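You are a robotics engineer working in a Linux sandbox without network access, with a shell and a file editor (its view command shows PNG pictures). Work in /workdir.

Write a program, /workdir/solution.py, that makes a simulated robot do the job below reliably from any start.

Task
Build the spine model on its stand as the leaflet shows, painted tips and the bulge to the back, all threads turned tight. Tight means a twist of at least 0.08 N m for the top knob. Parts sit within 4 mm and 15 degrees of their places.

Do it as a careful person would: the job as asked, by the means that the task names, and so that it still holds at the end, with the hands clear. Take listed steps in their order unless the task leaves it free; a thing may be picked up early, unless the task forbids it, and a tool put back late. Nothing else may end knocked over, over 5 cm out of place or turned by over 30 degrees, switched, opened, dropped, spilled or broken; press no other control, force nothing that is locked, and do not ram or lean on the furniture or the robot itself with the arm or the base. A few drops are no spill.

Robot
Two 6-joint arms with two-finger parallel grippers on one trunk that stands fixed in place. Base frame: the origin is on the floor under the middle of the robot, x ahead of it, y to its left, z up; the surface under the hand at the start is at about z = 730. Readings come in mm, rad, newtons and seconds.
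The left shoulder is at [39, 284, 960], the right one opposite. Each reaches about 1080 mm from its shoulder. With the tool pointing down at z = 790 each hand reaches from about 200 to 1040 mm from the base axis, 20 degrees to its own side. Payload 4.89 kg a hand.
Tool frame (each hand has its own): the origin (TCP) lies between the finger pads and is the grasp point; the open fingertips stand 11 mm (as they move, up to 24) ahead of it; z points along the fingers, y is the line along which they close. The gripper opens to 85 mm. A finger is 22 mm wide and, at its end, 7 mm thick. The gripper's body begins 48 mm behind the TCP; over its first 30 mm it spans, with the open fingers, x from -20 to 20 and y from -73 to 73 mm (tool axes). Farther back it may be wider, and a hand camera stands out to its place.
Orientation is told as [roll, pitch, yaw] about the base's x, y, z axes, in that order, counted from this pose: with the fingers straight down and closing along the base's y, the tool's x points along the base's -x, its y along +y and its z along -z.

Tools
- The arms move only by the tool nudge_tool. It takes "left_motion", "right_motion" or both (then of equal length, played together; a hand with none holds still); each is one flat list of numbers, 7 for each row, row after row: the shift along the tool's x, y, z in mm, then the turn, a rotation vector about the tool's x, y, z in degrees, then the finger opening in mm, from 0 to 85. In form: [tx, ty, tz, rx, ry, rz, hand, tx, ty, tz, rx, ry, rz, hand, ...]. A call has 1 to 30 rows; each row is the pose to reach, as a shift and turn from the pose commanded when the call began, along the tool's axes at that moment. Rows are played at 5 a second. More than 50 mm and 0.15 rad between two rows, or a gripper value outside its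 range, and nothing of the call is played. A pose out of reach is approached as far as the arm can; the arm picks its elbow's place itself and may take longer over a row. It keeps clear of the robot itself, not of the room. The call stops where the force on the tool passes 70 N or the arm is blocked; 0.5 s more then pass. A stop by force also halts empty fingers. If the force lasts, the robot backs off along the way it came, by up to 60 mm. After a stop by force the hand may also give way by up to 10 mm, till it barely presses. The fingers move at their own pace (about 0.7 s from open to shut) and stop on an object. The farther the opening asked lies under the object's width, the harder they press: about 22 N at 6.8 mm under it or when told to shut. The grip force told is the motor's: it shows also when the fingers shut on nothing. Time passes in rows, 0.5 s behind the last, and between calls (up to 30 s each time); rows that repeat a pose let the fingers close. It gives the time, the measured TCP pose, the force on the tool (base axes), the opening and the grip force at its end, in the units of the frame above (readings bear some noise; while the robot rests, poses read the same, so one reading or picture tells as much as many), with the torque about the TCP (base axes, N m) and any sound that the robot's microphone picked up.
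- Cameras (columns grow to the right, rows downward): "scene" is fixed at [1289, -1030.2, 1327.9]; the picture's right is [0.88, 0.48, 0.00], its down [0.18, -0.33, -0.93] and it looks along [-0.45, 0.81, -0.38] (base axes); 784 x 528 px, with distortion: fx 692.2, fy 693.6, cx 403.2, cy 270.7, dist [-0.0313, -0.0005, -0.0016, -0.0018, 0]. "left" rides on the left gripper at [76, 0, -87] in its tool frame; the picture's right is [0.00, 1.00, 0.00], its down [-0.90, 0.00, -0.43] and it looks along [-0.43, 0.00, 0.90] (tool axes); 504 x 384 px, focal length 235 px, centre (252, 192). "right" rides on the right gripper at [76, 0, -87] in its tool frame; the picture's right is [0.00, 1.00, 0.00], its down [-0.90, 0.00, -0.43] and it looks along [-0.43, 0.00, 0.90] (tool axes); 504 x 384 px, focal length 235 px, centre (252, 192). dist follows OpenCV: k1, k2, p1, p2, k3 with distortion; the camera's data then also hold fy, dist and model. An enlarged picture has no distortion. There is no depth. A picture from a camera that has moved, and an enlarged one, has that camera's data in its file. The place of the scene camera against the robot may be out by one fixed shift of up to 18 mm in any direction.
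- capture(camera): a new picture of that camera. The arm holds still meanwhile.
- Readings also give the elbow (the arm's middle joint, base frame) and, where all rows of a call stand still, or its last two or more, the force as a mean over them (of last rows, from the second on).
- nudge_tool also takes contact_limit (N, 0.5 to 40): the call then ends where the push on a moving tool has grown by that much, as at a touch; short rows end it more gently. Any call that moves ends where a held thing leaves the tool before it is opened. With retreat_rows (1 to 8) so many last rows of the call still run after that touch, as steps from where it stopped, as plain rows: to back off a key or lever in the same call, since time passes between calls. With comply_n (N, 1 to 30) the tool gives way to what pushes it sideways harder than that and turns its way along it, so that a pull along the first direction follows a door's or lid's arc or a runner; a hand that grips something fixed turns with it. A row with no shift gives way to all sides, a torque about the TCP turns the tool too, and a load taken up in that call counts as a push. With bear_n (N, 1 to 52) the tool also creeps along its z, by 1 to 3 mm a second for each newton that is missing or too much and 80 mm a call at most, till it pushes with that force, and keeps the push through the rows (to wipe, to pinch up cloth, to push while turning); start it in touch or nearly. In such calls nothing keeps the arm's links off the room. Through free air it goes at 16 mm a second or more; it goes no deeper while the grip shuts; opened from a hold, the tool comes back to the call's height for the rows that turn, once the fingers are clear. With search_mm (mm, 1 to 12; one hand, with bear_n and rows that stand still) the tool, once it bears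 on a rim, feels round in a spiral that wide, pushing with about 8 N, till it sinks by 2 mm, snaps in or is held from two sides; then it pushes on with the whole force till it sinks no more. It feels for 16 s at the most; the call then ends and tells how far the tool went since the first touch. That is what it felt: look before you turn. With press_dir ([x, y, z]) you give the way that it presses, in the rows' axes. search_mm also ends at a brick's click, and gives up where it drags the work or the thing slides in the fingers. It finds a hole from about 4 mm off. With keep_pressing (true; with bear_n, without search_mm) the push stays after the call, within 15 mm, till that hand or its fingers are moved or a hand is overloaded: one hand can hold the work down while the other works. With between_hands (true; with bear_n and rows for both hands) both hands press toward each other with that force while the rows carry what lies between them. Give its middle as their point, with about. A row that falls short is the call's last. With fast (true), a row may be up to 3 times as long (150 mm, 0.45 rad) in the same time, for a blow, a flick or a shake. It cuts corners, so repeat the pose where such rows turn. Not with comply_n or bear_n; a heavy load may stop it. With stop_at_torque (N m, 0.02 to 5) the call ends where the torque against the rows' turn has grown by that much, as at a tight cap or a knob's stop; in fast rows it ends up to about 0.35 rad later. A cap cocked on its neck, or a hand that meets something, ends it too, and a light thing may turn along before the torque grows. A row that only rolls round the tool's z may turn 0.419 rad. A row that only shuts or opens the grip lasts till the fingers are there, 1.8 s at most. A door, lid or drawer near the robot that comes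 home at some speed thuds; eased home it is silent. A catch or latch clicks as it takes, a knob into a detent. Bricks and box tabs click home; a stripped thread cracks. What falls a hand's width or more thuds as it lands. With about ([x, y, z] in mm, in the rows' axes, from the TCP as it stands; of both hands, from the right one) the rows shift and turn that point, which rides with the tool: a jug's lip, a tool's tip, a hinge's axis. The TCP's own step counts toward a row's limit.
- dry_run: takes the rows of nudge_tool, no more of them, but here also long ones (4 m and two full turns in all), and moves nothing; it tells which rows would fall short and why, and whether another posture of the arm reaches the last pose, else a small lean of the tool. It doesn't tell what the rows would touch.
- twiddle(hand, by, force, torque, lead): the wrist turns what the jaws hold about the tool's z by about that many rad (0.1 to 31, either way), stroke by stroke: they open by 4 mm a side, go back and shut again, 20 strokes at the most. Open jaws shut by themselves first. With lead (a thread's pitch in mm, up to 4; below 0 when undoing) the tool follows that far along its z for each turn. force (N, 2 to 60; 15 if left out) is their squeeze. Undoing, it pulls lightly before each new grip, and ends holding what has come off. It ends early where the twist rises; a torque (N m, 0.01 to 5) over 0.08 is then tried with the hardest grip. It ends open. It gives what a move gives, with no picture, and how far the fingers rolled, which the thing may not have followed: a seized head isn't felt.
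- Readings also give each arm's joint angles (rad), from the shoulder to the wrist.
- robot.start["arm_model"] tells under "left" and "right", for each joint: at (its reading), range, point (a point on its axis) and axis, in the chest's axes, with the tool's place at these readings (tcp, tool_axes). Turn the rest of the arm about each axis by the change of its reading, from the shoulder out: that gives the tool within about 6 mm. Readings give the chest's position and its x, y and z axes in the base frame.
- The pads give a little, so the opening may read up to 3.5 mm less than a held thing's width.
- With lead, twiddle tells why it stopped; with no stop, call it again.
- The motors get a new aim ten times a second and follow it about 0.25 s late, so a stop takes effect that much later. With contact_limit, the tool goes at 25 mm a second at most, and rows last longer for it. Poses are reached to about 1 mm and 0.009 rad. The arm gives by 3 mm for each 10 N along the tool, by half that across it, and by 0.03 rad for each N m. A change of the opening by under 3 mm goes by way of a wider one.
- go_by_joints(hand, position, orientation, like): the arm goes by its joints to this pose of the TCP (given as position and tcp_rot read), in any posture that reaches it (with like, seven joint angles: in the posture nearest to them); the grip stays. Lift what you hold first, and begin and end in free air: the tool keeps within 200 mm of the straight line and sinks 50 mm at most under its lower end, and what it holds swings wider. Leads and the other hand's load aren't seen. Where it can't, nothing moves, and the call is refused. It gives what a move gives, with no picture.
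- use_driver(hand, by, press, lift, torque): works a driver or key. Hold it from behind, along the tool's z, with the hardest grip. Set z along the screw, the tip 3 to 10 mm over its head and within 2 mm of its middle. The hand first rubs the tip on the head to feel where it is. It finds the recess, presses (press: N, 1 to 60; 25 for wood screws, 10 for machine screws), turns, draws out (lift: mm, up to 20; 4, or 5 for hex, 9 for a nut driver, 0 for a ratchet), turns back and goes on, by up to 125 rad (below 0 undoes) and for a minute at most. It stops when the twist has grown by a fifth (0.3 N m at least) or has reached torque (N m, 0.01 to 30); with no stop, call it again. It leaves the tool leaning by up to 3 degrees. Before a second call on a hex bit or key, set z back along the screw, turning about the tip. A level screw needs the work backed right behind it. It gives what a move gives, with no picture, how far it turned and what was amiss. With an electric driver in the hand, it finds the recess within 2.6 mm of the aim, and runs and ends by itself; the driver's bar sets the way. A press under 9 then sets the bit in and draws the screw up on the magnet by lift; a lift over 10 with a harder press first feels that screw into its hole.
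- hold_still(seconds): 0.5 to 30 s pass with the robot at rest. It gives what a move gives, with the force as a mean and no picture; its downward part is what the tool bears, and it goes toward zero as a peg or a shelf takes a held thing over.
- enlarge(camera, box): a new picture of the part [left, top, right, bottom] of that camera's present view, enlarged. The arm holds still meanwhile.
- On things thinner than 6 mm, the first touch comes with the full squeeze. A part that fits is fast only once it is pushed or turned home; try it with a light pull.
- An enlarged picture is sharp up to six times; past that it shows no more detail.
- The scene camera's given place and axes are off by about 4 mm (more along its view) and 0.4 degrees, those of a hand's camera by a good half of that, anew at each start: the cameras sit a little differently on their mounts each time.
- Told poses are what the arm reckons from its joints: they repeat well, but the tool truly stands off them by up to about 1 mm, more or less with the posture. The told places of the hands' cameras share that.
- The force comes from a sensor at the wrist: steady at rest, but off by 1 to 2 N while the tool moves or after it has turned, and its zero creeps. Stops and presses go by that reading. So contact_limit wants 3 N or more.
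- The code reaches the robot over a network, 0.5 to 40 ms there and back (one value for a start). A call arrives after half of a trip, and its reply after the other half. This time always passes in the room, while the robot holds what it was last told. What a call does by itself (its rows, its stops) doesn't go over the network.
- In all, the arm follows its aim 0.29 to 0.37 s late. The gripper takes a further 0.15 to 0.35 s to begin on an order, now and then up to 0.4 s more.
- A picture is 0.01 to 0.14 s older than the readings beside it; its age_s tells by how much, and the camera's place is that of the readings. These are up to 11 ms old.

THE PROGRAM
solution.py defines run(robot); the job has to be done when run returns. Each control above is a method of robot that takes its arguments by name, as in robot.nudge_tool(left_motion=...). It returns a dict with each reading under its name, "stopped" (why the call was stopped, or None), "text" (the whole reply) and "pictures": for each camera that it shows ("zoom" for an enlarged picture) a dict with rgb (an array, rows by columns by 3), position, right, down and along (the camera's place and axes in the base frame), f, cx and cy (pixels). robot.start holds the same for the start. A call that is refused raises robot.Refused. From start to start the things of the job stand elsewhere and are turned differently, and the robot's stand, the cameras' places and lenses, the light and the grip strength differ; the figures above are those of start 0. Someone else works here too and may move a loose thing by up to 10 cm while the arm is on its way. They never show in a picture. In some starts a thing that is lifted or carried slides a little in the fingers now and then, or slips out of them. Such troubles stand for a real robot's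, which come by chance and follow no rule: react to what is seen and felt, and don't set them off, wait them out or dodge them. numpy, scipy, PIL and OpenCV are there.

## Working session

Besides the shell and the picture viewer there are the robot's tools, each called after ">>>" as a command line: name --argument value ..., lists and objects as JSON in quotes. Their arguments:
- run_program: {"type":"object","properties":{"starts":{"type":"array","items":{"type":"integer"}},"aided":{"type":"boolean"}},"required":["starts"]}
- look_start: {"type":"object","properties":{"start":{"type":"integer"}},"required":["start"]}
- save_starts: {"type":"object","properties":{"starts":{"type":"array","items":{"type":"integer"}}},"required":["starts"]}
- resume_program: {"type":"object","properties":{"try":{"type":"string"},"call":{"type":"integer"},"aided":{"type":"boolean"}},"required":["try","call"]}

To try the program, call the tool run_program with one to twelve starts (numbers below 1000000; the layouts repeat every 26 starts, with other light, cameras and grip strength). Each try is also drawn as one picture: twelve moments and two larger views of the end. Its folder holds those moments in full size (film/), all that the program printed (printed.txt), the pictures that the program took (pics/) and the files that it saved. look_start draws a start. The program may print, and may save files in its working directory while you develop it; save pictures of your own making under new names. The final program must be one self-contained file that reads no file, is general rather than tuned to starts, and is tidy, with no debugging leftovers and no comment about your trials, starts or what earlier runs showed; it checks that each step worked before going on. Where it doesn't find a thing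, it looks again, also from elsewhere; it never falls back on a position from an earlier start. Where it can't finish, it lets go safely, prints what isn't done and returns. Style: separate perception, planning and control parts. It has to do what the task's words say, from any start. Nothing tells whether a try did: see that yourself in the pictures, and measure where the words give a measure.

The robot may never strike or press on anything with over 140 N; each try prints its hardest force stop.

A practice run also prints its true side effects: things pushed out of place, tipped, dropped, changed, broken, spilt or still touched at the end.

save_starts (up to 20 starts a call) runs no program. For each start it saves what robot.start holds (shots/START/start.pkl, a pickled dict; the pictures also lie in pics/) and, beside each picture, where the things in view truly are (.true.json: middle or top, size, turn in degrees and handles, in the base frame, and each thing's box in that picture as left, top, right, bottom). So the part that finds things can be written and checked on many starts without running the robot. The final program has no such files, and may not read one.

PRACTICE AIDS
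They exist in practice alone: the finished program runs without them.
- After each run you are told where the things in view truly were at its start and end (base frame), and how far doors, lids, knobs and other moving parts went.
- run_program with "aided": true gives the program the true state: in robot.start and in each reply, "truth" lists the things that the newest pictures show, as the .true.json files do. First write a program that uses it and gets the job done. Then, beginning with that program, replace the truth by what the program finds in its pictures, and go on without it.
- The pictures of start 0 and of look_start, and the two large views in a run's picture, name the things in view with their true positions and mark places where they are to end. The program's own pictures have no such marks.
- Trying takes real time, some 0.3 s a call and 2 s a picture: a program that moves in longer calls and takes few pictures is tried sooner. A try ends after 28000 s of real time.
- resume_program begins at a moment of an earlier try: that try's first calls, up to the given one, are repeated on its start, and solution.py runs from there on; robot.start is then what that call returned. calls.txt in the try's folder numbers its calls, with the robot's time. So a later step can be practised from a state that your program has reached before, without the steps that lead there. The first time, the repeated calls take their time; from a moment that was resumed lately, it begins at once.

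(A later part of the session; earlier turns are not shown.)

```bash
cd /workdir && cat src/b_perception.py
```

```text
# ======================================================================================================
# Perception
# ======================================================================================================

PAD_HALF_WIDTH = 11.0
OPEN_PAD_TIP = 11.0
OPEN_PAD_Y = 42.6
FINGER_OUTLINE = np.array([[0, 262], [90, 262], [140, 218], [178, 218], [180, 262], [150, 330],
                           [175, 342], [252, 335], [252, 384], [0, 384]])   # pixels; mirrored on the right


class Picture:
    """A pinhole picture together with the frame of the camera that took it."""

    def __init__(self, data, camera):
        self.rgb = np.asarray(data["rgb"], np.uint8)
        self.log = np.log(self.rgb.astype(np.float32) + 25)
        self.camera = camera
        self.eye = camera[:3, 3]
        self.focal = float(data["f"])
        self.centre = np.array([data["cx"], data["cy"]], float) - 0.5
        self.size = np.array(self.rgb.shape[1::-1])
        self._slopes = {}

    def project(self, points):
        local = (np.asarray(points, float) - self.eye) @ self.camera[:3, :3]
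        return local[..., :2] / np.maximum(local[..., 2:], 1.0) * self.focal + self.centre

    def on_level(self, pixels, z):
        """Where the rays through pixels reach the height z."""
        across = (np.asarray(pixels, float) - self.centre) / self.focal
        rays = np.concatenate([across, np.ones_like(across[..., :1])], -1) @ self.camera[:3, :3].T
        return self.eye + rays * ((z - self.eye[2]) / np.minimum(rays[..., 2], -0.05))[..., None]

    def shows(self, points):
        pixels = self.project(points)
        return ((pixels >= 0) & (pixels <= self.size - 1)).all(-1)

    def colours(self, points):
        return sample(self.rgb, self.project(points)).astype(float)

    def slopes(self, sigma):
        """The picture's gradients along columns and rows, scaled to the height of a step."""
        sigma = max(0.8, round(sigma * 2) / 2)
        if sigma not in self._slopes:
            smooth = cv2.GaussianBlur(self.log, (0, 0), sigma) * np.float32(sigma * 2.5 / 8)
            self._slopes[sigma] = cv2.Sobel(smooth, -1, 1, 0), cv2.Sobel(smooth, -1, 0, 1)
        return self._slopes[sigma]

    def homography(self, z):
        """From (x, y) on the level z to pixels."""
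        lens = np.array([[self.focal, 0, self.centre[0]], [0, self.focal, self.centre[1]], [0, 0, 1]])
        return lens @ self.camera[:3, :3].T @ np.column_stack([np.eye(3)[:, :2], [0, 0, z] - self.eye])

    def from_above(self, image, z, corner, shape, cell):
        """An image of this picture redrawn on the level z, with columns along x and rows along y."""
        grid = np.array([[cell, 0, corner[0]], [0, cell, corner[1]], [0, 0, 1]])
        return cv2.warpPerspective(image, self.homography(z) @ grid, tuple(int(n) for n in shape),
                                   flags=cv2.INTER_LINEAR | cv2.WARP_INVERSE_MAP)

    def clear_of_fingers(self):
        """Which pixels of a full picture the open gripper leaves free."""
        mask = np.ones(self.rgb.shape[:2], np.uint8)
        for outline in (FINGER_OUTLINE, FINGER_OUTLINE * [-1, 1] + [self.size[0], 0]):
            cv2.fillPoly(mask, [outline.astype(np.int32)], 0)
        return mask


def sample(image, pixels):
    grid = pixels.astype(np.float32).reshape(-1, pixels.shape[-2], 2)
    values = cv2.remap(image, grid, None, cv2.INTER_LINEAR)
    return values.reshape(pixels.shape[:-1] + image.shape[2:])


def disc_kernel(size):
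    return cv2.getStructuringElement(cv2.MORPH_ELLIPSE, (size, size))


# ---- Fitting outlines --------------------------------------------------------------------------------
# An outline is a 3 x n x 3 array: points on an edge, the same a little way along it, and a little outside.

def line(start, end, outward, spacing=0.5):
    start, end = np.asarray(start, float), np.asarray(end, float)
    count = max(2, int(np.linalg.norm(end - start) / spacing))
    points = start + (end - start) * ((np.arange(count) + 0.5) / count)[:, None]
    return np.stack([points, points + 0.1 * unit(end - start), points + 0.1 * unit(outward)])


def polygon(corners, spacing=0.5):
    corners = np.asarray(corners, float)
    sides = zip(corners, np.roll(corners, 1, 0))
    return np.concatenate([line(a, b, (a + b) / 2 - corners.mean(0), spacing) for a, b in sides], 1)


def rectangle(half_x, half_y, z=0.0, spacing=0.5):
    return polygon([[half_x, half_y, z], [-half_x, half_y, z], [-half_x, -half_y, z], [half_x, -half_y, z]],
                   spacing)


def ring(half_x, half_y, count, phase=0.0):
    angles = phase + np.arange(count) * 2 * np.pi / count
    return np.stack([half_x * np.cos(angles), half_y * np.sin(angles), np.zeros(count)], -1)


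def ellipse(half_x, half_y, count=80):
    points = ring(half_x, half_y, count)
    return np.stack([points, ring(half_x, half_y, count, 0.005), 1.01 * points])


def edge_support(picture, outline, dark_inside, poses, blur):
    """For each pose and outline point: how clearly (up to 1) the picture shows an edge there."""
    on, along, outside = (picture.project(apply(poses, points)) for points in outline)
    normal = unit((along - on)[..., ::-1] * [1, -1])
    normal *= np.sign(((outside - on) * normal).sum(-1))[..., None]
    away = np.linalg.norm(apply(poses[0], outline[0]).mean(0) - picture.eye)
    by_column, by_row = picture.slopes(blur * picture.focal / away)
    step = sample(by_column, on) * normal[..., :1] + sample(by_row, on) * normal[..., 1:]
    step = dark_inside * step.mean(-1) if dark_inside else np.sqrt((step ** 2).mean(-1))
    return step / (np.abs(step) + 0.15)


def fit(evidence, guess, span, blur, steps=9, rounds=6):
    """The pose near a guess at which outlines lie best on edges, and its mean support.

    evidence: (picture, outline, dark_inside) triples; dark_inside is 1, -1, or 0 where it is not known.
    span: how far to search in x, y, z, yaw and pitch, along the axes of the guess.
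    """
    span, best, support = np.array(span, float), np.zeros(len(span)), 0.0
    for _ in range(rounds):
        axes = [np.linspace(-reach, reach, steps) if reach else [0.0] for reach in span]
        trials = best + np.array(list(itertools.product(*axes)))
        poses = guess @ frame(*trials.T)
        scores = np.concatenate([edge_support(*term, poses, blur) for term in evidence], -1).mean(-1)
        best, support = trials[scores.argmax()], float(scores.max())
        span, blur, steps = span * 2.2 / (steps - 1), max(blur / 2, 0.08), 5
    return guess @ frame(*best), support


# ---- The hand cameras --------------------------------------------------------------------------------

def pad_outline(side):
    """The edges of an open finger's pad that stand against the background, in the tool's frame."""
    y, tip = side * OPEN_PAD_Y, OPEN_PAD_TIP
    return np.concatenate([line([-6, y, tip], [6, y, tip], [0, 0, 1], 0.8),
                           line([-PAD_HALF_WIDTH, y, tip - 26], [-PAD_HALF_WIDTH, y, tip - 6], [-1, 0, 0], 1.3)], 1)


def mount_correction(pad_pictures):
    """The shift, in the tool's frame, that puts a camera where its (side, picture) views of the pads say."""
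    evidence = [(picture, pad_outline(side), 1) for side, picture in pad_pictures]
    seen_at, support = fit(evidence, np.eye(4), [7, 7, 7], 0.6, steps=15, rounds=7)
    return inverse(seen_at) if support > 0.3 else np.eye(4)


# ---- The table and what stands on it -----------------------------------------------------------------

MAP_CORNER = np.array([188.0, -800.0])
MAP_SIZE = np.array([1200.0, 1600.0])
SWEEP_HEIGHTS = np.r_[np.arange(-800, -60, 60), np.arange(-60, 120, 6), np.arange(120, 330, 4)]


def fine_detail(picture):
    return cv2.GaussianBlur(picture.log, (0, 0), 0.8) - cv2.GaussianBlur(picture.log, (0, 0), 2.5)


def edge_points(picture, neighbours):
    """Points in space on the edges in a picture, by matching it with its neighbours level by level."""
    def window(a, b):
        return cv2.boxFilter(cv2.transform(a * b, np.ones((1, 3), np.float32) / 3), -1, (5, 5))

    detail = fine_detail(picture)
    energy = window(detail, detail)
    others = [(other, fine_detail(other) * other.clear_of_fingers()[..., None]) for other in neighbours]
    match = np.ones((len(SWEEP_HEIGHTS),) + energy.shape, np.float32)
    for level, z in enumerate(TABLE_Z + SWEEP_HEIGHTS):
        for other, image in others:
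            moved = cv2.warpPerspective(image, picture.homography(z) @ inverse(other.homography(z)),
                                        energy.shape[::-1])
            likeness = 2 * window(detail, moved) / (energy + window(moved, moved) + 1e-5)
            match[level] = np.minimum(match[level], likeness)
    levels, best = match.argmax(0), match.max(0)
    match[np.abs(np.arange(len(match), dtype=np.int16)[:, None, None] - levels.astype(np.int16)) <= 8] = -1
    strength = (detail ** 2).mean(-1)
    sure = (best > 0.85) & (best > match.max(0) + 0.15) & (strength > np.maximum(0.6 * energy, 0.012 ** 2))
    rows, columns = np.nonzero(sure & (picture.clear_of_fingers() > 0))
    return picture.on_level(np.column_stack([columns, rows]), TABLE_Z + SWEEP_HEIGHTS[levels[rows, columns]])


def well_supported(points, cell, least):
    """The points that share a cube of the given size with enough others."""
    _, index, counts = np.unique(np.floor(points / cell) @ [1e6, 1e3, 1], return_inverse=True, return_counts=True)
    return points[counts[index] >= least]


def table_outline(points):
    level = points[(np.abs(points[:, 2] - TABLE_Z) < 8) & (points[:, 0] > MAP_CORNER[0])]
    return cv2.convexHull(well_supported(level * [1, 1, 0], 20, 25)[:, :2].astype(np.float32))[:, 0]


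def standing_things(points, stand, parts):
    """Point clusters of all that rises from the table, the kit left out."""
    inside = ((points[:, :2] > MAP_CORNER) & (points[:, :2] < MAP_CORNER + MAP_SIZE)).all(1)
    points = points[inside & (points[:, 2] > TABLE_Z + 20)]
    keep = (np.abs(apply(inverse(stand @ BASE_TOP), points)[:, :2]) > np.add(BASE, 12)).any(1)
    for part in parts:
        middle, reach = (point_in(part.pose, x=22), 62) if part.kind.is_vertebra else (point_in(part.pose), 34)
        keep &= (np.linalg.norm(points[:, :2] - middle[:2], axis=1) > reach) | (points[:, 2] > TABLE_Z + 55)
    points = well_supported(points[keep], 14, 6)
    cells = tuple(((points[:, :2] - MAP_CORNER) / 10).astype(int).T)
    occupied = np.zeros((MAP_SIZE / 10).astype(int), np.uint8)
    occupied[cells] = 1
    count, labels = cv2.connectedComponents(cv2.dilate(occupied, np.ones((3, 3), np.uint8)))
    clusters = [points[labels[cells] == label] for label in range(1, count)]
    return [cluster for cluster in clusters if len(cluster) >= 40]


# ---- The stand ---------------------------------------------------------------------------------------

def rough_stand(pictures):
    """The stand's frame to a few mm, from the dark base and its light name plate in full pictures."""
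    cell, z = 4.0, BASE_Z
    total = seen = 0.0
    for picture in pictures:
        free = picture.clear_of_fingers().astype(np.float32)
        shade = picture.log.mean(-1)
        shade = (shade - np.percentile(shade[free > 0], 85)).astype(np.float32) * free
        total = total + picture.from_above(shade, z, MAP_CORNER, MAP_SIZE / cell, cell)
        seen = seen + picture.from_above(free, z, MAP_CORNER, MAP_SIZE / cell, cell)
    mosaic = (total / np.maximum(seen, 1)).astype(np.float32)
    offsets = np.arange(-32, 33) * cell
    grid = np.stack([*np.meshgrid(offsets, offsets), np.zeros((65, 65))], -1)
    found = []
    for yaw in np.arange(0, 360, 5) * DEG:
        local = apply(frame(yaw=-yaw), grid)[..., :2]
        off_base = (np.abs(local - BASE_TOP[:2, 3]) - BASE).max(-1)
        off_plate = (np.abs(local - NAME_PLATE_AT[:2, 3]) - NAME_PLATE).max(-1)
        zones = [(off_base > -25) & (off_base < 0) & (off_plate > 0), (off_base > 0) & (off_base < 16), off_plate < 0]
        base, around, plate = (cv2.filter2D(mosaic, -1, zone / zone.sum()) for zone in zones)
        contrast = np.maximum(around - base, 0) * np.maximum(plate - base, 0)
        row, column = np.unravel_index(contrast.argmax(), contrast.shape)
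        found.append((contrast.max(), *(MAP_CORNER + cell * np.array([column, row])), yaw))
    contrast, x, y, yaw = max(found)
    return frame(x, y, TABLE_Z + STAND_HEIGHT, yaw) if contrast > 0.06 else None


def find_stand(views, tiles):
    """The stand's frame from full pictures, refined in the enlarged one that shows its name plate best."""
    guess = rough_stand(views)
    if guess is None:
        return None
    plate = apply(NAME_PLATE_AT, rectangle(*NAME_PLATE, spacing=1.5))
    fits = [fit([(picture, plate, -1)], guess, [12, 12, 0, 6 * DEG], 2.0)
            for picture in tiles + views if picture.shows(apply(guess, plate[0])).all()]
    stand, support = max(fits, key=lambda result: result[1], default=(None, 0))
    return stand if support > 0.4 else None


def stud_outline(stand, eye):
    """The silhouette of the stud and of the end of the bar, as seen from a place."""
    toward = unit(apply(inverse(stand), [eye])[0] * [1, 1, 0])
    across = np.cross([0, 0, 1], toward)
    edges = []
    for side in (across, -across):
        corner = np.append(np.where(side[:2] < 0, -1, 1) * BAR, 0)
        edges.append(line(STUD_RADIUS * side - [0, 0, 11], STUD_RADIUS * side - [0, 0, 1], side))
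        edges.append(line(corner + point_in(bar_frame(17)), corner + point_in(bar_frame(30)), side))
    tip = ellipse(STUD_RADIUS - 0.5, STUD_RADIUS - 0.5, 40)
    return np.concatenate(edges + [tip[:, tip[0] @ toward < -0.7]], 1)


def fit_stud(pictures, guess):
    """The stand's frame from close views of its stud; its height is known better than they tell it."""
    evidence = [(picture, stud_outline(guess, picture.eye), 0) for picture in pictures]
    stand, support = fit(evidence, guess, [6, 6, 4], 0.4, steps=19)
    return raised(stand, guess[2, 3] - stand[2, 3]) if support > 0.24 else None


# ---- The parts ---------------------------------------------------------------------------------------

FINISHES = {        # log colour against the table: brightness, red over green, blue over green
    "bone": (-0.05, 0.03, -0.13), "blue": (-0.25, -0.17, 0.11), "pink": (-0.25, 0.34, 0.05),
    "grey": (-0.44, -0.03, 0.02), "black": (-0.95, -0.02, 0.0), "table": (0.0, 0.0, 0.0)}
FINISH_SPREAD = np.array([0.17, 0.045, 0.045])


def knob_outline(picture, pose):
    """The silhouette of the knob and its boss, drawn on the level of its middle, in the knob's frame."""
    half_side, level, hulls = np.pi / KNOB.symmetry, point_in(pose @ KNOB.middle)[2], []
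    for width, heights in ((KNOB.width, (BOSS_HEIGHT, KNOB.height)), (BOSS_WIDTH, (0, BOSS_HEIGHT))):
        rim = ring(width / 2, width / 2, KNOB.symmetry, half_side) / np.cos(half_side)
        corners = picture.on_level(picture.project(apply(pose @ frame(z=heights), rim).reshape(-1, 3)), level)
< truncated lines 292-327 >
...ef finishes_at(picture, spot, white):
    """The finishes that the face around a spot may have, the likeliest first."""
    face = np.log(picture.colours(ring(10.3, 10.3, 48) + spot) + 25) - np.log(white + 25)
    red, green, blue = np.median(face, 0)
    tone = np.array([(red + green + blue) / 3, red - green, blue - green])
    misses = {name: np.linalg.norm((tone - ideal) / FINISH_SPREAD) for name, ideal in FINISHES.items()}
    return [name for name in sorted(misses, key=misses.get) if misses[name] < min(3.2, misses["table"])]


def paint_in(colours, white):
    """How strongly each pixel is painted (0 for bone and for greys), and its hue."""
    hue, saturation, value = np.moveaxis(cv2.cvtColor((colours / white).astype(np.float32), cv2.COLOR_RGB2HSV), -1, 0)
    could_be_bone = (hue > 15) & (hue < 70)
    return saturation * (saturation > np.where(could_be_bone, 0.45, 0.22)) * (value > 0.2), hue * DEG


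def vertebra_painted(strengths, hues):
    hue = np.angle((strengths * np.exp(1j * hues)).sum())
    return min(VERTEBRAE, key=lambda kind: abs(wrap(hue - kind.tip_hue)))


def lying_at(picture, kind, pixel, yaw, level):
    """The frame of a part that lies on a level with the middle of its top face at a pixel."""
    top = picture.on_level(pixel, level + kind.top[2, 3])
    return frame(top[0], top[1], level, yaw) @ frame(x=-kind.top[0, 3])


def name_vertebra(picture, pose, white):
    """The kind of the vertebra with its slot at a pose, and the yaw of its tip; None if no tip shows."""
    turns = (np.arange(-20, 21, 2) + np.array([[0], [180]])).ravel() * DEG
    tip = [[x, y, TIP_AT[2]] for x in TIP_AT[0] + np.arange(-7, 8, 2) for y in np.arange(-4, 5)]
    strengths, hues = paint_in(picture.colours(apply(pose @ frame(yaw=turns), tip)), white)
    shares = (strengths > 0).mean(-1)
    best = shares.argmax()
    return (vertebra_painted(strengths[best], hues[best]), yaw_of(pose) + turns[best]) if shares[best] > 0.2 else None


def bulge_to_back(picture, pose):
    """The pink disc's frame, or the same turned half round: whichever has the red bulge at its back."""
    def redness(option):
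        colours = picture.colours(apply(option, ring(1.5, 3, 12) + [PINK_DISC.depth / 2 + 2.5, 0, 7.5])) + 25
        return np.mean(np.log(colours[:, 0] / colours[:, 1]) + np.log(colours[:, 0] / colours[:, 2]))
    return max((pose, pose @ frame(yaw=np.pi)), key=redness)


def identify(picture, pixel, level, finish, white):
    """The part of a finish that may lie on a level with its top face centred on a pixel, or None."""
    kind = L2 if finish == "bone" else next(kind for kind in LEAFLET if kind.finish == finish)
    poses = np.array([lying_at(picture, kind, pixel, yaw, level) for yaw in np.arange(0, 180, 10) * DEG])
    support = sum(edge_support(picture, *outline, poses, 1.0).sum(-1)
                  for outline in outlines_of(picture, kind, poses[0]))
    pose = fit_part(picture, kind, poses[support.argmax()], 8.0 if kind is KNOB else 3.0, rounds=3).pose
    if kind.is_vertebra:
        named = name_vertebra(picture, pose, white)
        if named is None:
            return None
        slot = picture.project(point_in(pose @ kind.top))
        kind, pose = named[0], lying_at(picture, named[0], slot, named[1], level)
    if kind is PINK_DISC:
        pose = bulge_to_back(picture, pose)
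    return fit_part(picture, kind, pose, 2.0, (15 if kind is KNOB else 3 if kind.is_vertebra else 8) * DEG)


def shows_slotted_face(picture, part):
    face, slot = (np.log(picture.colours(apply(part.pose @ part.kind.top, points)) + 25).mean(1)
                  for points in (ring(8.5, 11.5, 60), ring(1, 3, 12) - [0, 0, SLOT_CHAMFER]))
    return np.ptp(np.percentile(face, [3, 97])) < 0.25 and face.mean() > slot.mean() + 0.35


def is_borne_out(picture, part):
    """Whether a picture shows a part's outline all the way round, its plain face and its dark slot."""
    supports = [edge_support(picture, *outline, part.pose[None], 0.5)[0]
                for outline in outlines_of(picture, part.kind, part.pose)]
    weakest_side = min(side.mean() for side in np.array_split(supports[-1], 6))
    if part.kind is KNOB:
        return weakest_side > 0.4
    return shows_slotted_face(picture, part) and part.score > 0.35 and supports[0].mean() > 0.45 and weakest_side > 0.07


def dark_spots(picture):
    """The pixels of dark spots as small as a slot or as large as the knob."""
    z = TABLE_Z + 10
    corners = picture.on_level(picture.size * [[0, 0], [0, 1], [1, 0], [1, 1]], z)[:, :2]
    low, high = np.maximum(corners.min(0), MAP_CORNER), np.minimum(corners.max(0), MAP_CORNER + MAP_SIZE)
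    if (high - low).min() < 20:
        return []
    millimetre = picture.focal / np.linalg.norm(picture.on_level(picture.size / 2, z) - picture.eye)
    shade = cv2.GaussianBlur(picture.log.mean(-1), (0, 0), max(0.6 * millimetre, 0.5))
    shade = picture.from_above(shade, z, low, high - low, 1.0)
    inside = cv2.erode((shade > 3).astype(np.uint8), disc_kernel(25)) > 0
    spots = []
    for size, depth, smallest, largest in ((13, 0.2, 25, 190), (41, 0.6, 250, 1200), (41, 0.4, 250, 1200)):
        dark = cv2.morphologyEx(shade, cv2.MORPH_BLACKHAT, disc_kernel(size)) > depth
        dark = cv2.morphologyEx(dark.astype(np.uint8), cv2.MORPH_OPEN, disc_kernel(size // 4))
        _, _, stats, centres = cv2.connectedComponentsWithStats(dark)
        new = [np.append(low + centre, z) for area, centre in zip(stats[1:, cv2.CC_STAT_AREA], centres[1:])
               if smallest <= area <= largest and inside[int(centre[1]), int(centre[0])]]
        spots += [spot for spot in new if all(np.linalg.norm(spot - other) > 4 for other in spots)]
    return [picture.project(spot) for spot in spots]


def levels_under(picture, pixel, height, stand):
    """What a thing seen at a pixel, so high over its foot, may lie on."""
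    return [BASE_Z, TABLE_Z] if over_base(stand, [picture.on_level(pixel, BASE_Z + height)])[0] else [TABLE_Z]


def readings_of(picture, stand):
    """For each dark spot off the bar: the parts that it may belong to."""
    bar = np.array([point_in(stand @ bar_frame(seat_depth(step))) for step in range(len(LEAFLET))]) - picture.eye
    for pixel in dark_spots(picture):
        ray = unit(picture.on_level(pixel, TABLE_Z) - picture.eye)
        if np.linalg.norm(np.cross(bar, ray), axis=1).min() > 10:
            spot = picture.on_level(pixel, TABLE_Z + 10)
            white = table_colour(picture, spot, stand)
            guesses = itertools.product(finishes_at(picture, spot, white), levels_under(picture, pixel, 10, stand))
            yield filter(None, (identify(picture, pixel, level, finish, white) for finish, level in guesses))


def find_parts(picture, stand):
    """The parts that lie flat on the table or on the stand's base, the surest last."""
    parts = []
    for options in readings_of(picture, stand):
        parts += itertools.islice((part for part in options if is_borne_out(picture, part)), 1)
    return sorted(parts, key=lambda part: part.score)


def best_sightings(pictures, stand):
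    """The parts in several pictures, the surest and nearest sightings last."""
    sightings = [(part.score - np.linalg.norm(point_in(part.pose) - picture.eye) / 1000, part)
                 for picture in pictures for part in find_parts(picture, stand)]
    return [part for _, part in sorted(sightings, key=lambda sighting: sighting[0])]


# ---- Parts that have fallen --------------------------------------------------------------------------

def slots_of(picture, kind, stand):
    """Frames on the lines of sight to the slots that may belong to parts of a kind, however those lie."""
    slot = [(picture, rectangle(*np.add(SLOT, SLOT_CHAMFER)), 0), (picture, rectangle(*SLOT, -SLOT_CHAMFER), 1)]
    return [fit(slot, part.pose @ kind.top, [3, 3, 12, 10 * DEG], 0.5, steps=5)[0]
            for options in readings_of(picture, stand) for part in itertools.islice(options, 1)
            if part.kind is kind and kind is not KNOB and shows_slotted_face(picture, part)]


def find_leaning(pictures, kind, stand):
    """The parts of a kind that lie on something else, placed by where two pictures show their slots."""
    eyes, found = np.array([picture.eye for picture in pictures]), []
    for slots in itertools.product(*(slots_of(picture, kind, stand) for picture in pictures)):
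        rays = unit([point_in(slot) for slot in slots] - eyes)
        ends = eyes + rays * np.linalg.lstsq(rays.T * [1, -1], eyes[1] - eyes[0], rcond=None)[0][:, None]
        pose = frame(*ends.mean(0), yaw_of(slots[0])) @ frame(*-point_in(kind.top))
        if np.linalg.norm(ends[0] - ends[1]) < 4 and -5 < pose[2, 3] - TABLE_Z < 35:
            found.append(Part(kind, raised(pose, max(0, TABLE_Z - pose[2, 3])), leans=True))
    return found


def find_rolled_knob(picture):
    """The knob, if a picture shows it lying on its side on the table; as a list."""
    resting, found = KNOB.resting(ON_FRONT), []

    def fitted(footing, reach, rounds):
        outline = apply(resting, knob_outline(picture, footing @ resting))
        return fit([(picture, outline, 1)], footing, [reach, reach, 0, 4 * reach * DEG], reach / 5, steps=5, rounds=rounds)

    for pixel in dark_spots(picture):
        x, y, _ = picture.on_level(pixel, TABLE_Z + KNOB.width / 2)
        trials = [fitted(frame(x, y, TABLE_Z, yaw * DEG), 4.0, 2) for yaw in range(0, 360, 30)]
        footing, support = fitted(max(trials, key=lambda trial: trial[1])[0], 1.5, 4)
        found.append(Part(KNOB, footing @ resting, support))
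    return sorted((part for part in found if is_borne_out(picture, part)), key=lambda part: part.score)[-1:]


def label_is_inverted(picture, part):
    """Whether the lettering on the front of a vertebra stands on its head."""
    kind, cell = part.kind, 0.25
    y, z = np.meshgrid(np.arange(15, -15, -cell), np.arange(11, -11, -cell))
    x = (2 - kind.depth / 2) * np.sqrt(1 - (2 * y / kind.width) ** 2)
    front = picture.colours(apply(part.pose @ kind.middle, np.stack([x, y, z], -1))).mean(-1).astype(np.float32)
    sheet = np.zeros((130, 320), np.uint8)
    cv2.putText(sheet, kind.name.split()[0], (20, 100), cv2.FONT_HERSHEY_COMPLEX, 3, 255, 12)
    left, top, width, height = cv2.boundingRect(sheet)
    lettering = sheet[top - 5:top + height + 5, left - 10:left + width + 10].astype(np.float32)

    def likeness(image):
        sizes = itertools.product(np.arange(14, 22.5, 0.75) / cell, np.arange(6, 11.5, 0.5) / cell)
        models = [cv2.resize(image, (int(wide), int(high)), interpolation=cv2.INTER_AREA) for wide, high in sizes]
        return max(np.abs(cv2.matchTemplate(front, model, cv2.TM_CCOEFF_NORMED)).max() for model in models)
    return likeness(lettering[::-1, ::-1]) > likeness(lettering) + 0.04


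def silhouette(picture, kind, middle, window):
    """Masks, within a window of a picture, of a vertebra's bone, of its paint and of a band around it."""
    corner = [window[1].start, window[0].start]
    bone, paint = np.zeros((2, *picture.rgb[window].shape[:2]), np.uint8)
    millimetre = picture.focal / np.linalg.norm(point_in(middle, x=35) - picture.eye)

    def pixels(points):
        return np.round(16 * (picture.project(apply(middle, points)) - corner)).astype(np.int32)

    rims = [ring(kind.depth / 2, kind.width / 2, 20) + [0, 0, z] for z in (-kind.height / 2, kind.height / 2)]
    cv2.fillConvexPoly(bone, cv2.convexHull(pixels(np.concatenate(rims))), 1, shift=4)
    for mask, course, thickness in ((bone, [[28, kind.span / 2 - 4, 2], [22, 0, 2], [28, 4 - kind.span / 2, 2]], 7),
                                    (bone, [[30, 16, 4], [40, 0, -2], [30, -16, 4]], 11),
                                    (paint, [[47, 0, -1], [57, 0, -2]], 10)):
        cv2.polylines(mask, [pixels(course)], False, 1, max(1, round(thickness * millimetre) - 1), shift=4)
    whole = bone | paint
    return bone > paint, paint > 0, cv2.dilate(whole, np.ones((2 * round(3 * millimetre) + 1,) * 2)) > whole


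def fit_upended(picture, kind, tip, level, stand):
    """A vertebra that stands on its front, perhaps rolled to one side, with its painted tip at a point."""
    white = table_colour(picture, picture.on_level(picture.project(tip), TABLE_Z), stand)
    reach = picture.project(tip + list(itertools.product((-65, 65), (-65, 65), (-75, -20))))
    window = tuple(slice(max(0, int(low)), max(1, int(high))) for low, high in zip(reach.min(0), reach.max(0)))[::-1]
    red, green, blue = np.moveaxis(picture.log[window] - np.log(white + 25), -1, 0)
    strengths, hues = paint_in(picture.rgb[window], white)
    is_paint = (strengths > 0) & (np.abs(wrap(hues - kind.tip_hue)) < 15 * DEG)
    is_bone = (green - blue > 0.06) & (np.abs(red - green - 0.04) < 0.09)

    def footing(x, y, yaw, roll):
        return frame(tip[0] + x, tip[1] + y, level, yaw) @ frame(-2, -TIP_AT[0] * np.sin(roll)) @ kind.resting(ON_FRONT)

    def support(trial):
        bone, paint, band = silhouette(picture, kind, footing(*trial) @ kind.middle @ frame(yaw=trial[3]), window)
        return sum(weight * (seen & mask).sum() / max(mask.sum(), 1)
                   for weight, seen, mask in ((0.8, is_bone, bone), (0.2, is_paint, paint), (-0.6, is_bone, band)))

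    def refined(trial):
        for scale in (3, 3, 2, 2, 1, 1, 0.5):
            for step in scale * np.diag([1, 1, 2 * DEG, 2 * DEG]):
                trial = max((trial, trial + step, trial - step), key=support)
        return trial

    guess = max(np.array(list(itertools.product([0], [0], range(0, 360, 10), (-20, 0, 20)))) * DEG, key=support)
    best = max(refined(guess), refined(guess * [1, 1, 1, -1] + [0, 0, np.pi, 0]), key=support)
    return Part(kind, footing(*best), support(best))


def find_upended(picture, kind, stand):
    """The vertebra of a kind, if a picture shows it standing on its front; as a list."""
    strengths, hues = paint_in(picture.rgb, table_colour(picture, picture.on_level(picture.size / 2, TABLE_Z), stand))
    _, labels, stats, centres = cv2.connectedComponentsWithStats(cv2.erode((strengths > 0).astype(np.uint8), disc_kernel(3)))
    found, height = [], kind.depth / 2 + TIP_AT[0]
    for label, (area, pixel) in enumerate(zip(stats[:, cv2.CC_STAT_AREA], centres)):
        for level in levels_under(picture, pixel, height, stand):
            tip = picture.on_level(pixel, level + height)
            is_tip_sized = 25 < area * (np.linalg.norm(tip - picture.eye) / picture.focal) ** 2 < 400
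            if is_tip_sized and vertebra_painted(strengths[labels == label], hues[labels == label]) is kind:
                found.append(fit_upended(picture, kind, tip, level, stand))
    return sorted((part for part in found if part.score > 0.62), key=lambda part: part.score)[-1:]


def find_on_end(picture, kind, stand):
    return find_rolled_knob(picture) if kind is KNOB else find_upended(picture, kind, stand) if kind.is_vertebra else []
```

```bash
cd /workdir && sed -n 290,330p src/b_perception.py; sed -n 1,300p src/c_planning.py
```

```text
        rim = ring(width / 2, width / 2, KNOB.symmetry, half_side) / np.cos(half_side)
        corners = picture.on_level(picture.project(apply(pose @ frame(z=heights), rim).reshape(-1, 3)), level)
        hulls.append(cv2.convexHull(corners[:, :2].astype(np.float32))[:, 0])
    outlines = [polygon(np.insert(hull, 2, level, 1), 0.8) for hull in hulls]
    showing = [outline[:, [cv2.pointPolygonTest(other, (x, y), False) < 0 for x, y, _ in outline[0]]]
               for outline, other in zip(outlines, hulls[::-1])]
    return apply(inverse(pose), np.concatenate(showing, 1))


def outlines_of(picture, kind, pose):
    """(outline, dark_inside) pairs of what a part shows from above, in the part's frame."""
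    if kind is KNOB:
        return [(knob_outline(picture, pose), 1)]
    outlines = [(rectangle(*SLOT, -SLOT_CHAMFER, 0.8), 1), (rectangle(*np.add(SLOT, SLOT_CHAMFER), 0, 1.2), 0),
                (ellipse(kind.depth / 2 - kind.rim, kind.width / 2 - kind.rim, 64), 0)]
    return [(apply(kind.top, outline), dark_inside) for outline, dark_inside in outlines]


def fit_part(picture, kind, guess, reach=3.0, turn=12 * DEG, rounds=6):
    evidence = [(picture, *outline) for outline in outlines_of(picture, kind, guess)]
    return Part(kind, *fit(evidence, guess, [reach, reach, 0, turn], reach / 5, steps=7, rounds=rounds))


def over_base(stand, points):
    return (np.abs(apply(inverse(stand @ BASE_TOP), points)[:, :2]) < BASE).all(1)


def table_colour(picture, spot, stand):
    """The colour of the bare table around a spot."""
    around = np.concatenate([ring(radius, radius, 60) for radius in range(32, 120, 10)]) + spot
    colours = picture.colours(around)[picture.shows(around) & ~over_base(stand, around)][:240]
    if len(colours) < 20:
        colours = picture.rgb[::8, ::8].reshape(-1, 3).astype(float)
    lightness = colours.min(1)
    return np.median(colours[lightness >= np.percentile(lightness, 60)], 0) + 1


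def finishes_at(picture, spot, white):
    """The finishes that the face around a spot may have, the likeliest first."""
    face = np.log(picture.colours(ring(10.3, 10.3, 48) + spot) + 25) - np.log(white + 25)
    red, green, blue = np.median(face, 0)

# ======================================================================================================
# Planning
# ======================================================================================================

# ---- The robot's body, as spheres (x, y, z, radius) --------------------------------------------------

ARM_BASE = np.array([60.0, -420.0, 960.0])      # of the right arm; the left one is its mirror image
UPPER_ARM, FOREARM, WRIST_OFFSET, WRIST_LINK, WRIST_TO_TOOL = 425.0, 392.0, 134.0, 100.0, 242.0
WIDE_OPEN = 85.0
SURVEY_Z = 1150.0


def parked(hand):
    return frame(450, 430 * SIDE[hand], SURVEY_Z) @ FINGERS_DOWN


def dot(a, b):
    return (a * b).sum(-1)


@dataclass
class Posture:
    """What an arm does to reach each of some tool frames."""
    slack: np.ndarray       # how much farther it could stretch; below 0 where it cannot get there
    heading: np.ndarray     # the tool's heading, counted the way round that the last joint can turn
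    spheres: np.ndarray


def posture(hand, tools):
    mirror, up = np.array([1, -SIDE[hand], 1]), np.array([0, 0, 1])
    tool_x, _, tool_z, tcp = np.moveaxis(tools[:, :3], -1, 0) * mirror
    wrist = tcp - ARM_BASE - WRIST_TO_TOOL * tool_z
    radius = np.hypot(wrist[:, 0], wrist[:, 1])
    pan = np.arctan2(wrist[:, 1], wrist[:, 0]) - np.arcsin(WRIST_OFFSET / np.maximum(radius, WRIST_OFFSET))
    outward, across = np.moveaxis(frame(yaw=pan)[:, :3, :2], -1, 0)
    link = unit(np.cross(tool_z, across))
    end = wrist - WRIST_LINK * link - WRIST_OFFSET * across
    span = np.linalg.norm(end, axis=1)
    at_shoulder = np.arccos(np.clip((span ** 2 + UPPER_ARM ** 2 - FOREARM ** 2) / (2 * span * UPPER_ARM), -1, 1))
    lift = (np.arctan2(dot(end, outward), end[:, 2]) - at_shoulder)[:, None]
    elbow = UPPER_ARM * (np.sin(lift) * outward + np.cos(lift) * up)
    wrist_bend = np.arctan2(dot(np.cross(link, end - elbow), across), dot(link, end - elbow))
    roll = np.arctan2(dot(np.cross(tool_x, link), tool_z), -dot(link, tool_x))
    within_limits = (span > 175) & (radius > 270) & (np.abs(roll) < 2.9) & (np.abs(wrist_bend) < 2.65)
    rough_heading = (pan - roll) * mirror[1]

    balls = [(share * elbow + 138 * across, 75) for share in (0.6, 0.8, 1.0)] + [(elbow + 50 * across, 75)]
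    balls += [(elbow + share * (end - elbow), 68) for share in np.arange(1, 8) / 7]
    balls += [(end + offset * across, 58) for offset in (55, 110)] + [(wrist + offset * link, 58) for offset in (-105, -50, 10)]
    spheres = np.stack([np.insert((ARM_BASE + centre) * mirror, 3, size, 1) for centre, size in balls], 1)
    return Posture(np.where(within_limits, UPPER_ARM + FOREARM - 7 - span, -1.0),
                   rough_heading + wrap(yaw_of(tools) - rough_heading), spheres)


def pad_tip(opening):
    """How far the fingertips stand ahead of the TCP; they swing on links 57 mm long."""
    return OPEN_PAD_TIP + np.sqrt(57.2 ** 2 - (opening / 2 - 5.5) ** 2) - np.sqrt(57.2 ** 2 - 37.0 ** 2)


def gripper_spheres(opening):
    tip = pad_tip(opening)
    spheres = [[0, 0, z, 46] for z in (-135, -165, -195, -225, -255)]
    spheres += [[-42, 0, -107, 28], [81, 0, -102, 24], [52, 0, -113, 19]]       # side box, camera and its bracket
    spheres += [[0, y, -66, 21] for y in np.linspace(-52, 52, 7)] + [[0, y, -90, 24] for y in (-40, 40)] + [[0, 0, -100, 38]]
    for side in (1, -1):
        spheres += [[x, side * (opening / 2 + 3.5), tip - z, 4.5] for x in (-7, 0, 7) for z in (4, 11, 19, 27)]
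        spheres += [[0, side * (opening / 2 + y), tip - z, size] for y, z, size in ((10, 40, 14), (16, 58, 18))]
    return np.array(spheres, float)


def placed(frames, spheres):
    centres = apply(frames, spheres[:, :3])
    return np.concatenate([centres, np.broadcast_to(spheres[:, 3:], centres.shape[:-1] + (1,))], -1)


# ---- What is in the way, as points -------------------------------------------------------------------

def box_points(low, high, spacing=4.0):
    axes = [np.linspace(a, b, int(np.ceil((b - a) / spacing)) + 1) for a, b in zip(low, high)]
    points = np.stack(np.meshgrid(*axes), -1).reshape(-1, 3)
    return points[(np.isclose(points, low) | np.isclose(points, high)).any(1)]


def part_points(kind, spacing=4.0):
    """Points all over a part, in its own frame."""
    rim = ring(kind.depth / 2, kind.width / 2, int(140 / spacing))
    points = [rim + [0, 0, z] for z in np.linspace(0, kind.height, int(kind.height / spacing) + 2)]
    points.append(rim[::2] / 2 + [0, 0, kind.height])
    if kind.is_vertebra:
        blocks = [([20, -19, 3], [43, 19, kind.height]), ([43, -3, 5], [63, 3, 19]),
                  ([22, -kind.span / 2, 13], [29, kind.span / 2, 22])]
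        points += [box_points(low, high, spacing) for low, high in blocks]
    return np.concatenate(points)


def stand_points(stacked):
    """Points all over the stand and the parts on it, in the stand's frame."""
    base = np.concatenate([box_points([-BASE[0], -BASE[1], -10], [*BASE, -3]), rectangle(*BASE, spacing=4)[0]])
    points = [apply(BASE_TOP, base), box_points([-8, -8, -330], [8, 8, -270])]
    points += [ring(half_x, half_y, 60) + [x, 0, z] for x, z, half_x, half_y in SACRUM]
    points += [apply(bar_frame(depth), ring(*np.add(BAR, 1), 6)) for depth in np.arange(0, seat_depth(0), 4)]
    points += [apply(on_bar(kind, seat_depth(step)), part_points(kind)) for step, kind in enumerate(LEAFLET[:stacked])]
    return np.concatenate(points)


def trunk_points():
    """Points on the beam that carries the arms, on its mast and on the shoulders."""
    blocks = [([-50, -560, 700], [165, 560, 800]), ([-20, -45, 800], [80, 45, 1500]),
              ([-15, -495, 800], [135, -345, 1035]), ([-15, 345, 800], [135, 495, 1035])]
    return np.concatenate([box_points(low, high, 15) for low, high in blocks])


def solid_under(points, cell=5.0):
    """Points all over the solid that lies under scattered points, with their gaps closed and a skin added."""
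    heights = np.zeros((MAP_SIZE / cell).astype(int), np.float32)
    np.maximum.at(heights, tuple(((points[:, :2] - MAP_CORNER) / cell).astype(int).T), points[:, 2] - TABLE_Z)
    heights = cv2.dilate(cv2.morphologyEx(heights, cv2.MORPH_CLOSE, disc_kernel(13)), disc_kernel(3))
    beside = cv2.erode(heights, disc_kernel(3))
    layers = [np.insert(MAP_CORNER + cell * (np.argwhere((heights > z) & (beside <= z + cell)) + 0.5), 2, TABLE_Z + z + cell, 1)
              for z in np.arange(0, heights.max() + cell, cell)]
    return np.concatenate(layers)


@dataclass
class Scene:
    """What is known of the workplace."""
    stand: np.ndarray = None
    table: np.ndarray = None                                    # its outline
    clutter: np.ndarray = field(default_factory=trunk_points)   # points on all that is not part of the kit
    loose: list = field(default_factory=list)                   # the parts that lie about
    overturned: set = field(default_factory=set)                # the kinds known to lie upside down
    fallen: set = field(default_factory=set)                    # and those that have slipped out of a hand
    failed_grips: list = field(default_factory=list)            # tool frames not to be tried again for this step
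    stacked: int = 0

    @property
    def wanted(self):
        return LEAFLET[self.stacked]

    def candidates(self):
        return [part for part in self.loose if part.kind is self.wanted]

    def stack_one(self):
        self.stacked += 1
        self.loose = [part for part in self.loose if part.kind in LEAFLET[self.stacked:]]
        self.failed_grips = []

    def map_clutter(self, points):
        things = standing_things(points, self.stand, self.loose)
        self.clutter = np.concatenate([trunk_points(), solid_under(np.concatenate([points[:0], *things]))])

    def note(self, part):
        """Takes in a part that was just seen, in place of what it contradicts. Gives it as it is now known."""
        if part.kind in self.overturned and part.quarters == UPRIGHT:
            part = part.turned_over()
        wanted = LEAFLET[self.stacked:].count(part.kind)
        if wanted:
            self.loose = [other for other in self.loose if distance(other.pose, part.pose) > 22
                          and (wanted > 1 or other.kind is not part.kind)] + [part]
        return part

    def has_failed(self, tool):
        return any(distance(tool, failed) < 6 and np.linalg.norm(turn_between(tool, failed)) < 20 * DEG
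                   for failed in self.failed_grips)

    def forget(self, part):
        self.loose = [other for other in self.loose if other is not part]

    def inside_table(self, points):
        return np.array([cv2.pointPolygonTest(self.table, (float(x), float(y)), True) for x, y in points[:, :2]])

    def obstacles(self, without=(), with_stand=True):
        points = [self.clutter] + [apply(part.pose, part_points(part.kind)) for part in self.loose if part not in without]
        if with_stand:
            points.append(apply(self.stand, stand_points(self.stacked)))
        return cKDTree(np.concatenate(points), balanced_tree=False, compact_nodes=False)


# ---- Free space and routes through it ----------------------------------------------------------------

NEAR_MARGIN = 2.0
TRAVEL_MARGIN = 14.0
STANCE_SCALE = np.array([1, 1, 1, 170, 260])    # about how far the hand's parts move for each unit


class Space:
    """Where one arm may be, with given spheres on its tool, while the other arm is parked.

    Spheres and obstacles are drawn generously; a leeway takes some of that back.
    """

    def __init__(self, hand, obstacles, tool_spheres, leeway=0.0):
        other = HANDS[1 - HANDS.index(hand)]
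        self.hand, self.obstacles, self.tool_spheres, self.leeway = hand, obstacles, tool_spheres, leeway
        self.other_arm = np.concatenate([posture(other, parked(other)[None]).spheres[0],
                                         placed(parked(other), np.array([[15, 0, -70, 105], [0, 0, -200, 80]]))])

    def gaps(self, tools):
        """For each tool frame and each sphere of the arm: the room around it, up to the margin for travel."""
        arm = posture(self.hand, tools)
        spheres = np.concatenate([arm.spheres, placed(tools, self.tool_spheres)], 1)
        gaps = np.full(spheres.shape[:2], -np.inf)
        centres, radii = spheres[arm.slack >= 0, :, :3], spheres[0, :, 3]
        room = centres[..., 2] - (TABLE_Z - NEAR_MARGIN)
        for group in (radii < 10, (radii >= 10) & (radii < 30), radii >= 30):
            nearest = self.obstacles.query(centres[:, group], distance_upper_bound=radii[group].max(initial=0) + TRAVEL_MARGIN)[0]
            room[:, group] = np.minimum(room[:, group], nearest + np.minimum(self.leeway, radii[group] - 1.5))
        large = radii >= 10
        to_other = np.linalg.norm(centres[:, large, None] - self.other_arm[:, :3], axis=-1) - self.other_arm[:, 3]
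        room[:, large] = np.minimum(room[:, large], to_other.min(-1) - 25)
        gaps[arm.slack >= 0] = np.minimum(room - radii, TRAVEL_MARGIN)
        return gaps

    def is_free(self, tools, margin=NEAR_MARGIN):
        return (self.gaps(tools) >= margin).all(1) if len(tools) else np.zeros(0, bool)

    def can_come_to(self, poses, grip):
        """For each pose of a part: whether the hand can come into a grip on it, and lift it."""
        tools = poses @ grip.hold
        free = posture(self.hand, tools).slack >= 0
        for stage in [grip.backed_off(tools)] + [raised(tools, height) for height in np.linspace(0, HOVER, 4)]:
            free[free] = self.is_free(stage[free])
        return free

    def stances(self, tools):
        stances = stance_of(tools)
        stances[:, 3] = posture(self.hand, tools).heading
        return stances

    def waypoints(self, ends, spread, generator):
        """Free stances scattered about the line between two, and about its ends."""
        share = np.clip(generator.uniform(-0.3, 1.3, (400, 1)), 0, 1)
        scatter = generator.normal(size=(400, 5)) * generator.uniform(0.1, 1, (400, 1)) * spread / STANCE_SCALE
        stances = ends[0] + share * (ends[1] - ends[0]) + scatter + [0, 0, spread / 4, 0, 0]
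        stances[:, 2] = np.minimum(stances[:, 2], SURVEY_Z + 30)
        stances[:, 4] = np.clip(stances[:, 4], min(0, *ends[:, 4]), max(THREADING_LEAN, *ends[:, 4]))
        tools = tool_frame(stances)
        return self.stances(tools[self.is_free(tools, TRAVEL_MARGIN)])

    def route(self, start, goal, allowed=None):
        """Tool frames that lead from one to another by straight steps in stance, or None.

        Takes the shortest way through scattered waypoints, striking out steps as they prove blocked.
        `allowed` tells which positions may serve as waypoints.
        """
        ends = self.stances(np.array([start, goal]))
        room_at_ends, generator = self.gaps(np.array([start, goal])), np.random.default_rng(0)
        room_at_ends[np.isinf(room_at_ends)] = 0.0
        for spread in (0, 120, 250, 400):
            between = self.waypoints(ends, spread, generator) if spread else ends[:0]
            if allowed is not None and len(between):
                between = between[allowed(between[:, :3])]
            nodes = np.concatenate([ends, between[:90]])
            lengths = np.linalg.norm((nodes[:, None] - nodes) * STANCE_SCALE, axis=-1)
            costs, passed = lengths + 40, set()
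            for _ in range(400):
                came_from = dijkstra(costs, indices=1, return_predecessors=True)[1]
                if came_from[0] < 0:
                    break
                way = [0]
                while way[-1] != 1:
                    way.append(came_from[way[-1]])
                for a, b in set(zip(way, way[1:])) - passed:
                    needed = room_at_ends[[end for end in (a, b) if end < 2]].min(0, initial=TRAVEL_MARGIN) - 1
                    steps = tool_frame(np.linspace(nodes[a], nodes[b], int(lengths[a, b] / 12) + 3)[1:-1])
                    if not all((self.gaps(some) >= needed).all() for some in (steps[::5], steps)):
                        costs[a, b] = costs[b, a] = np.inf
                        break
                    passed.add((a, b))
                else:
                    return nodes[way]
        return None


# ---- Grips -------------------------------------------------------------------------------------------

HOVER = 45.0                # from how high the hand comes straight down on a part
ABOVE_STUD = 22.0           # and from how high with a part on the stud
THREADING_LEAN = 40 * DEG   # leaves the bar room to pass in front of the gripper


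@dataclass(frozen=True)
class Grip:
    """A grip by the sides of a part's round body, or of its tip, told for the part as it rests in one way."""
    kind: Kind
    turn: float             # the tool's heading against the part's
    lean: float
    quarters: int = UPRIGHT
    by_tip: bool = False

    @property
    def width(self):
        if self.by_tip:
            return TIP_WIDTH
        length = self.kind.height if self.quarters == ON_FRONT else self.kind.depth
        half = float(np.hypot(self.kind.width * np.cos(self.turn), length * np.sin(self.turn))) / 2
        bulge = BULGE_AT * abs(np.sin(self.turn)) + BULGE_RADIUS if self.kind is PINK_DISC else 0.0
        return half + max(half, bulge)
```

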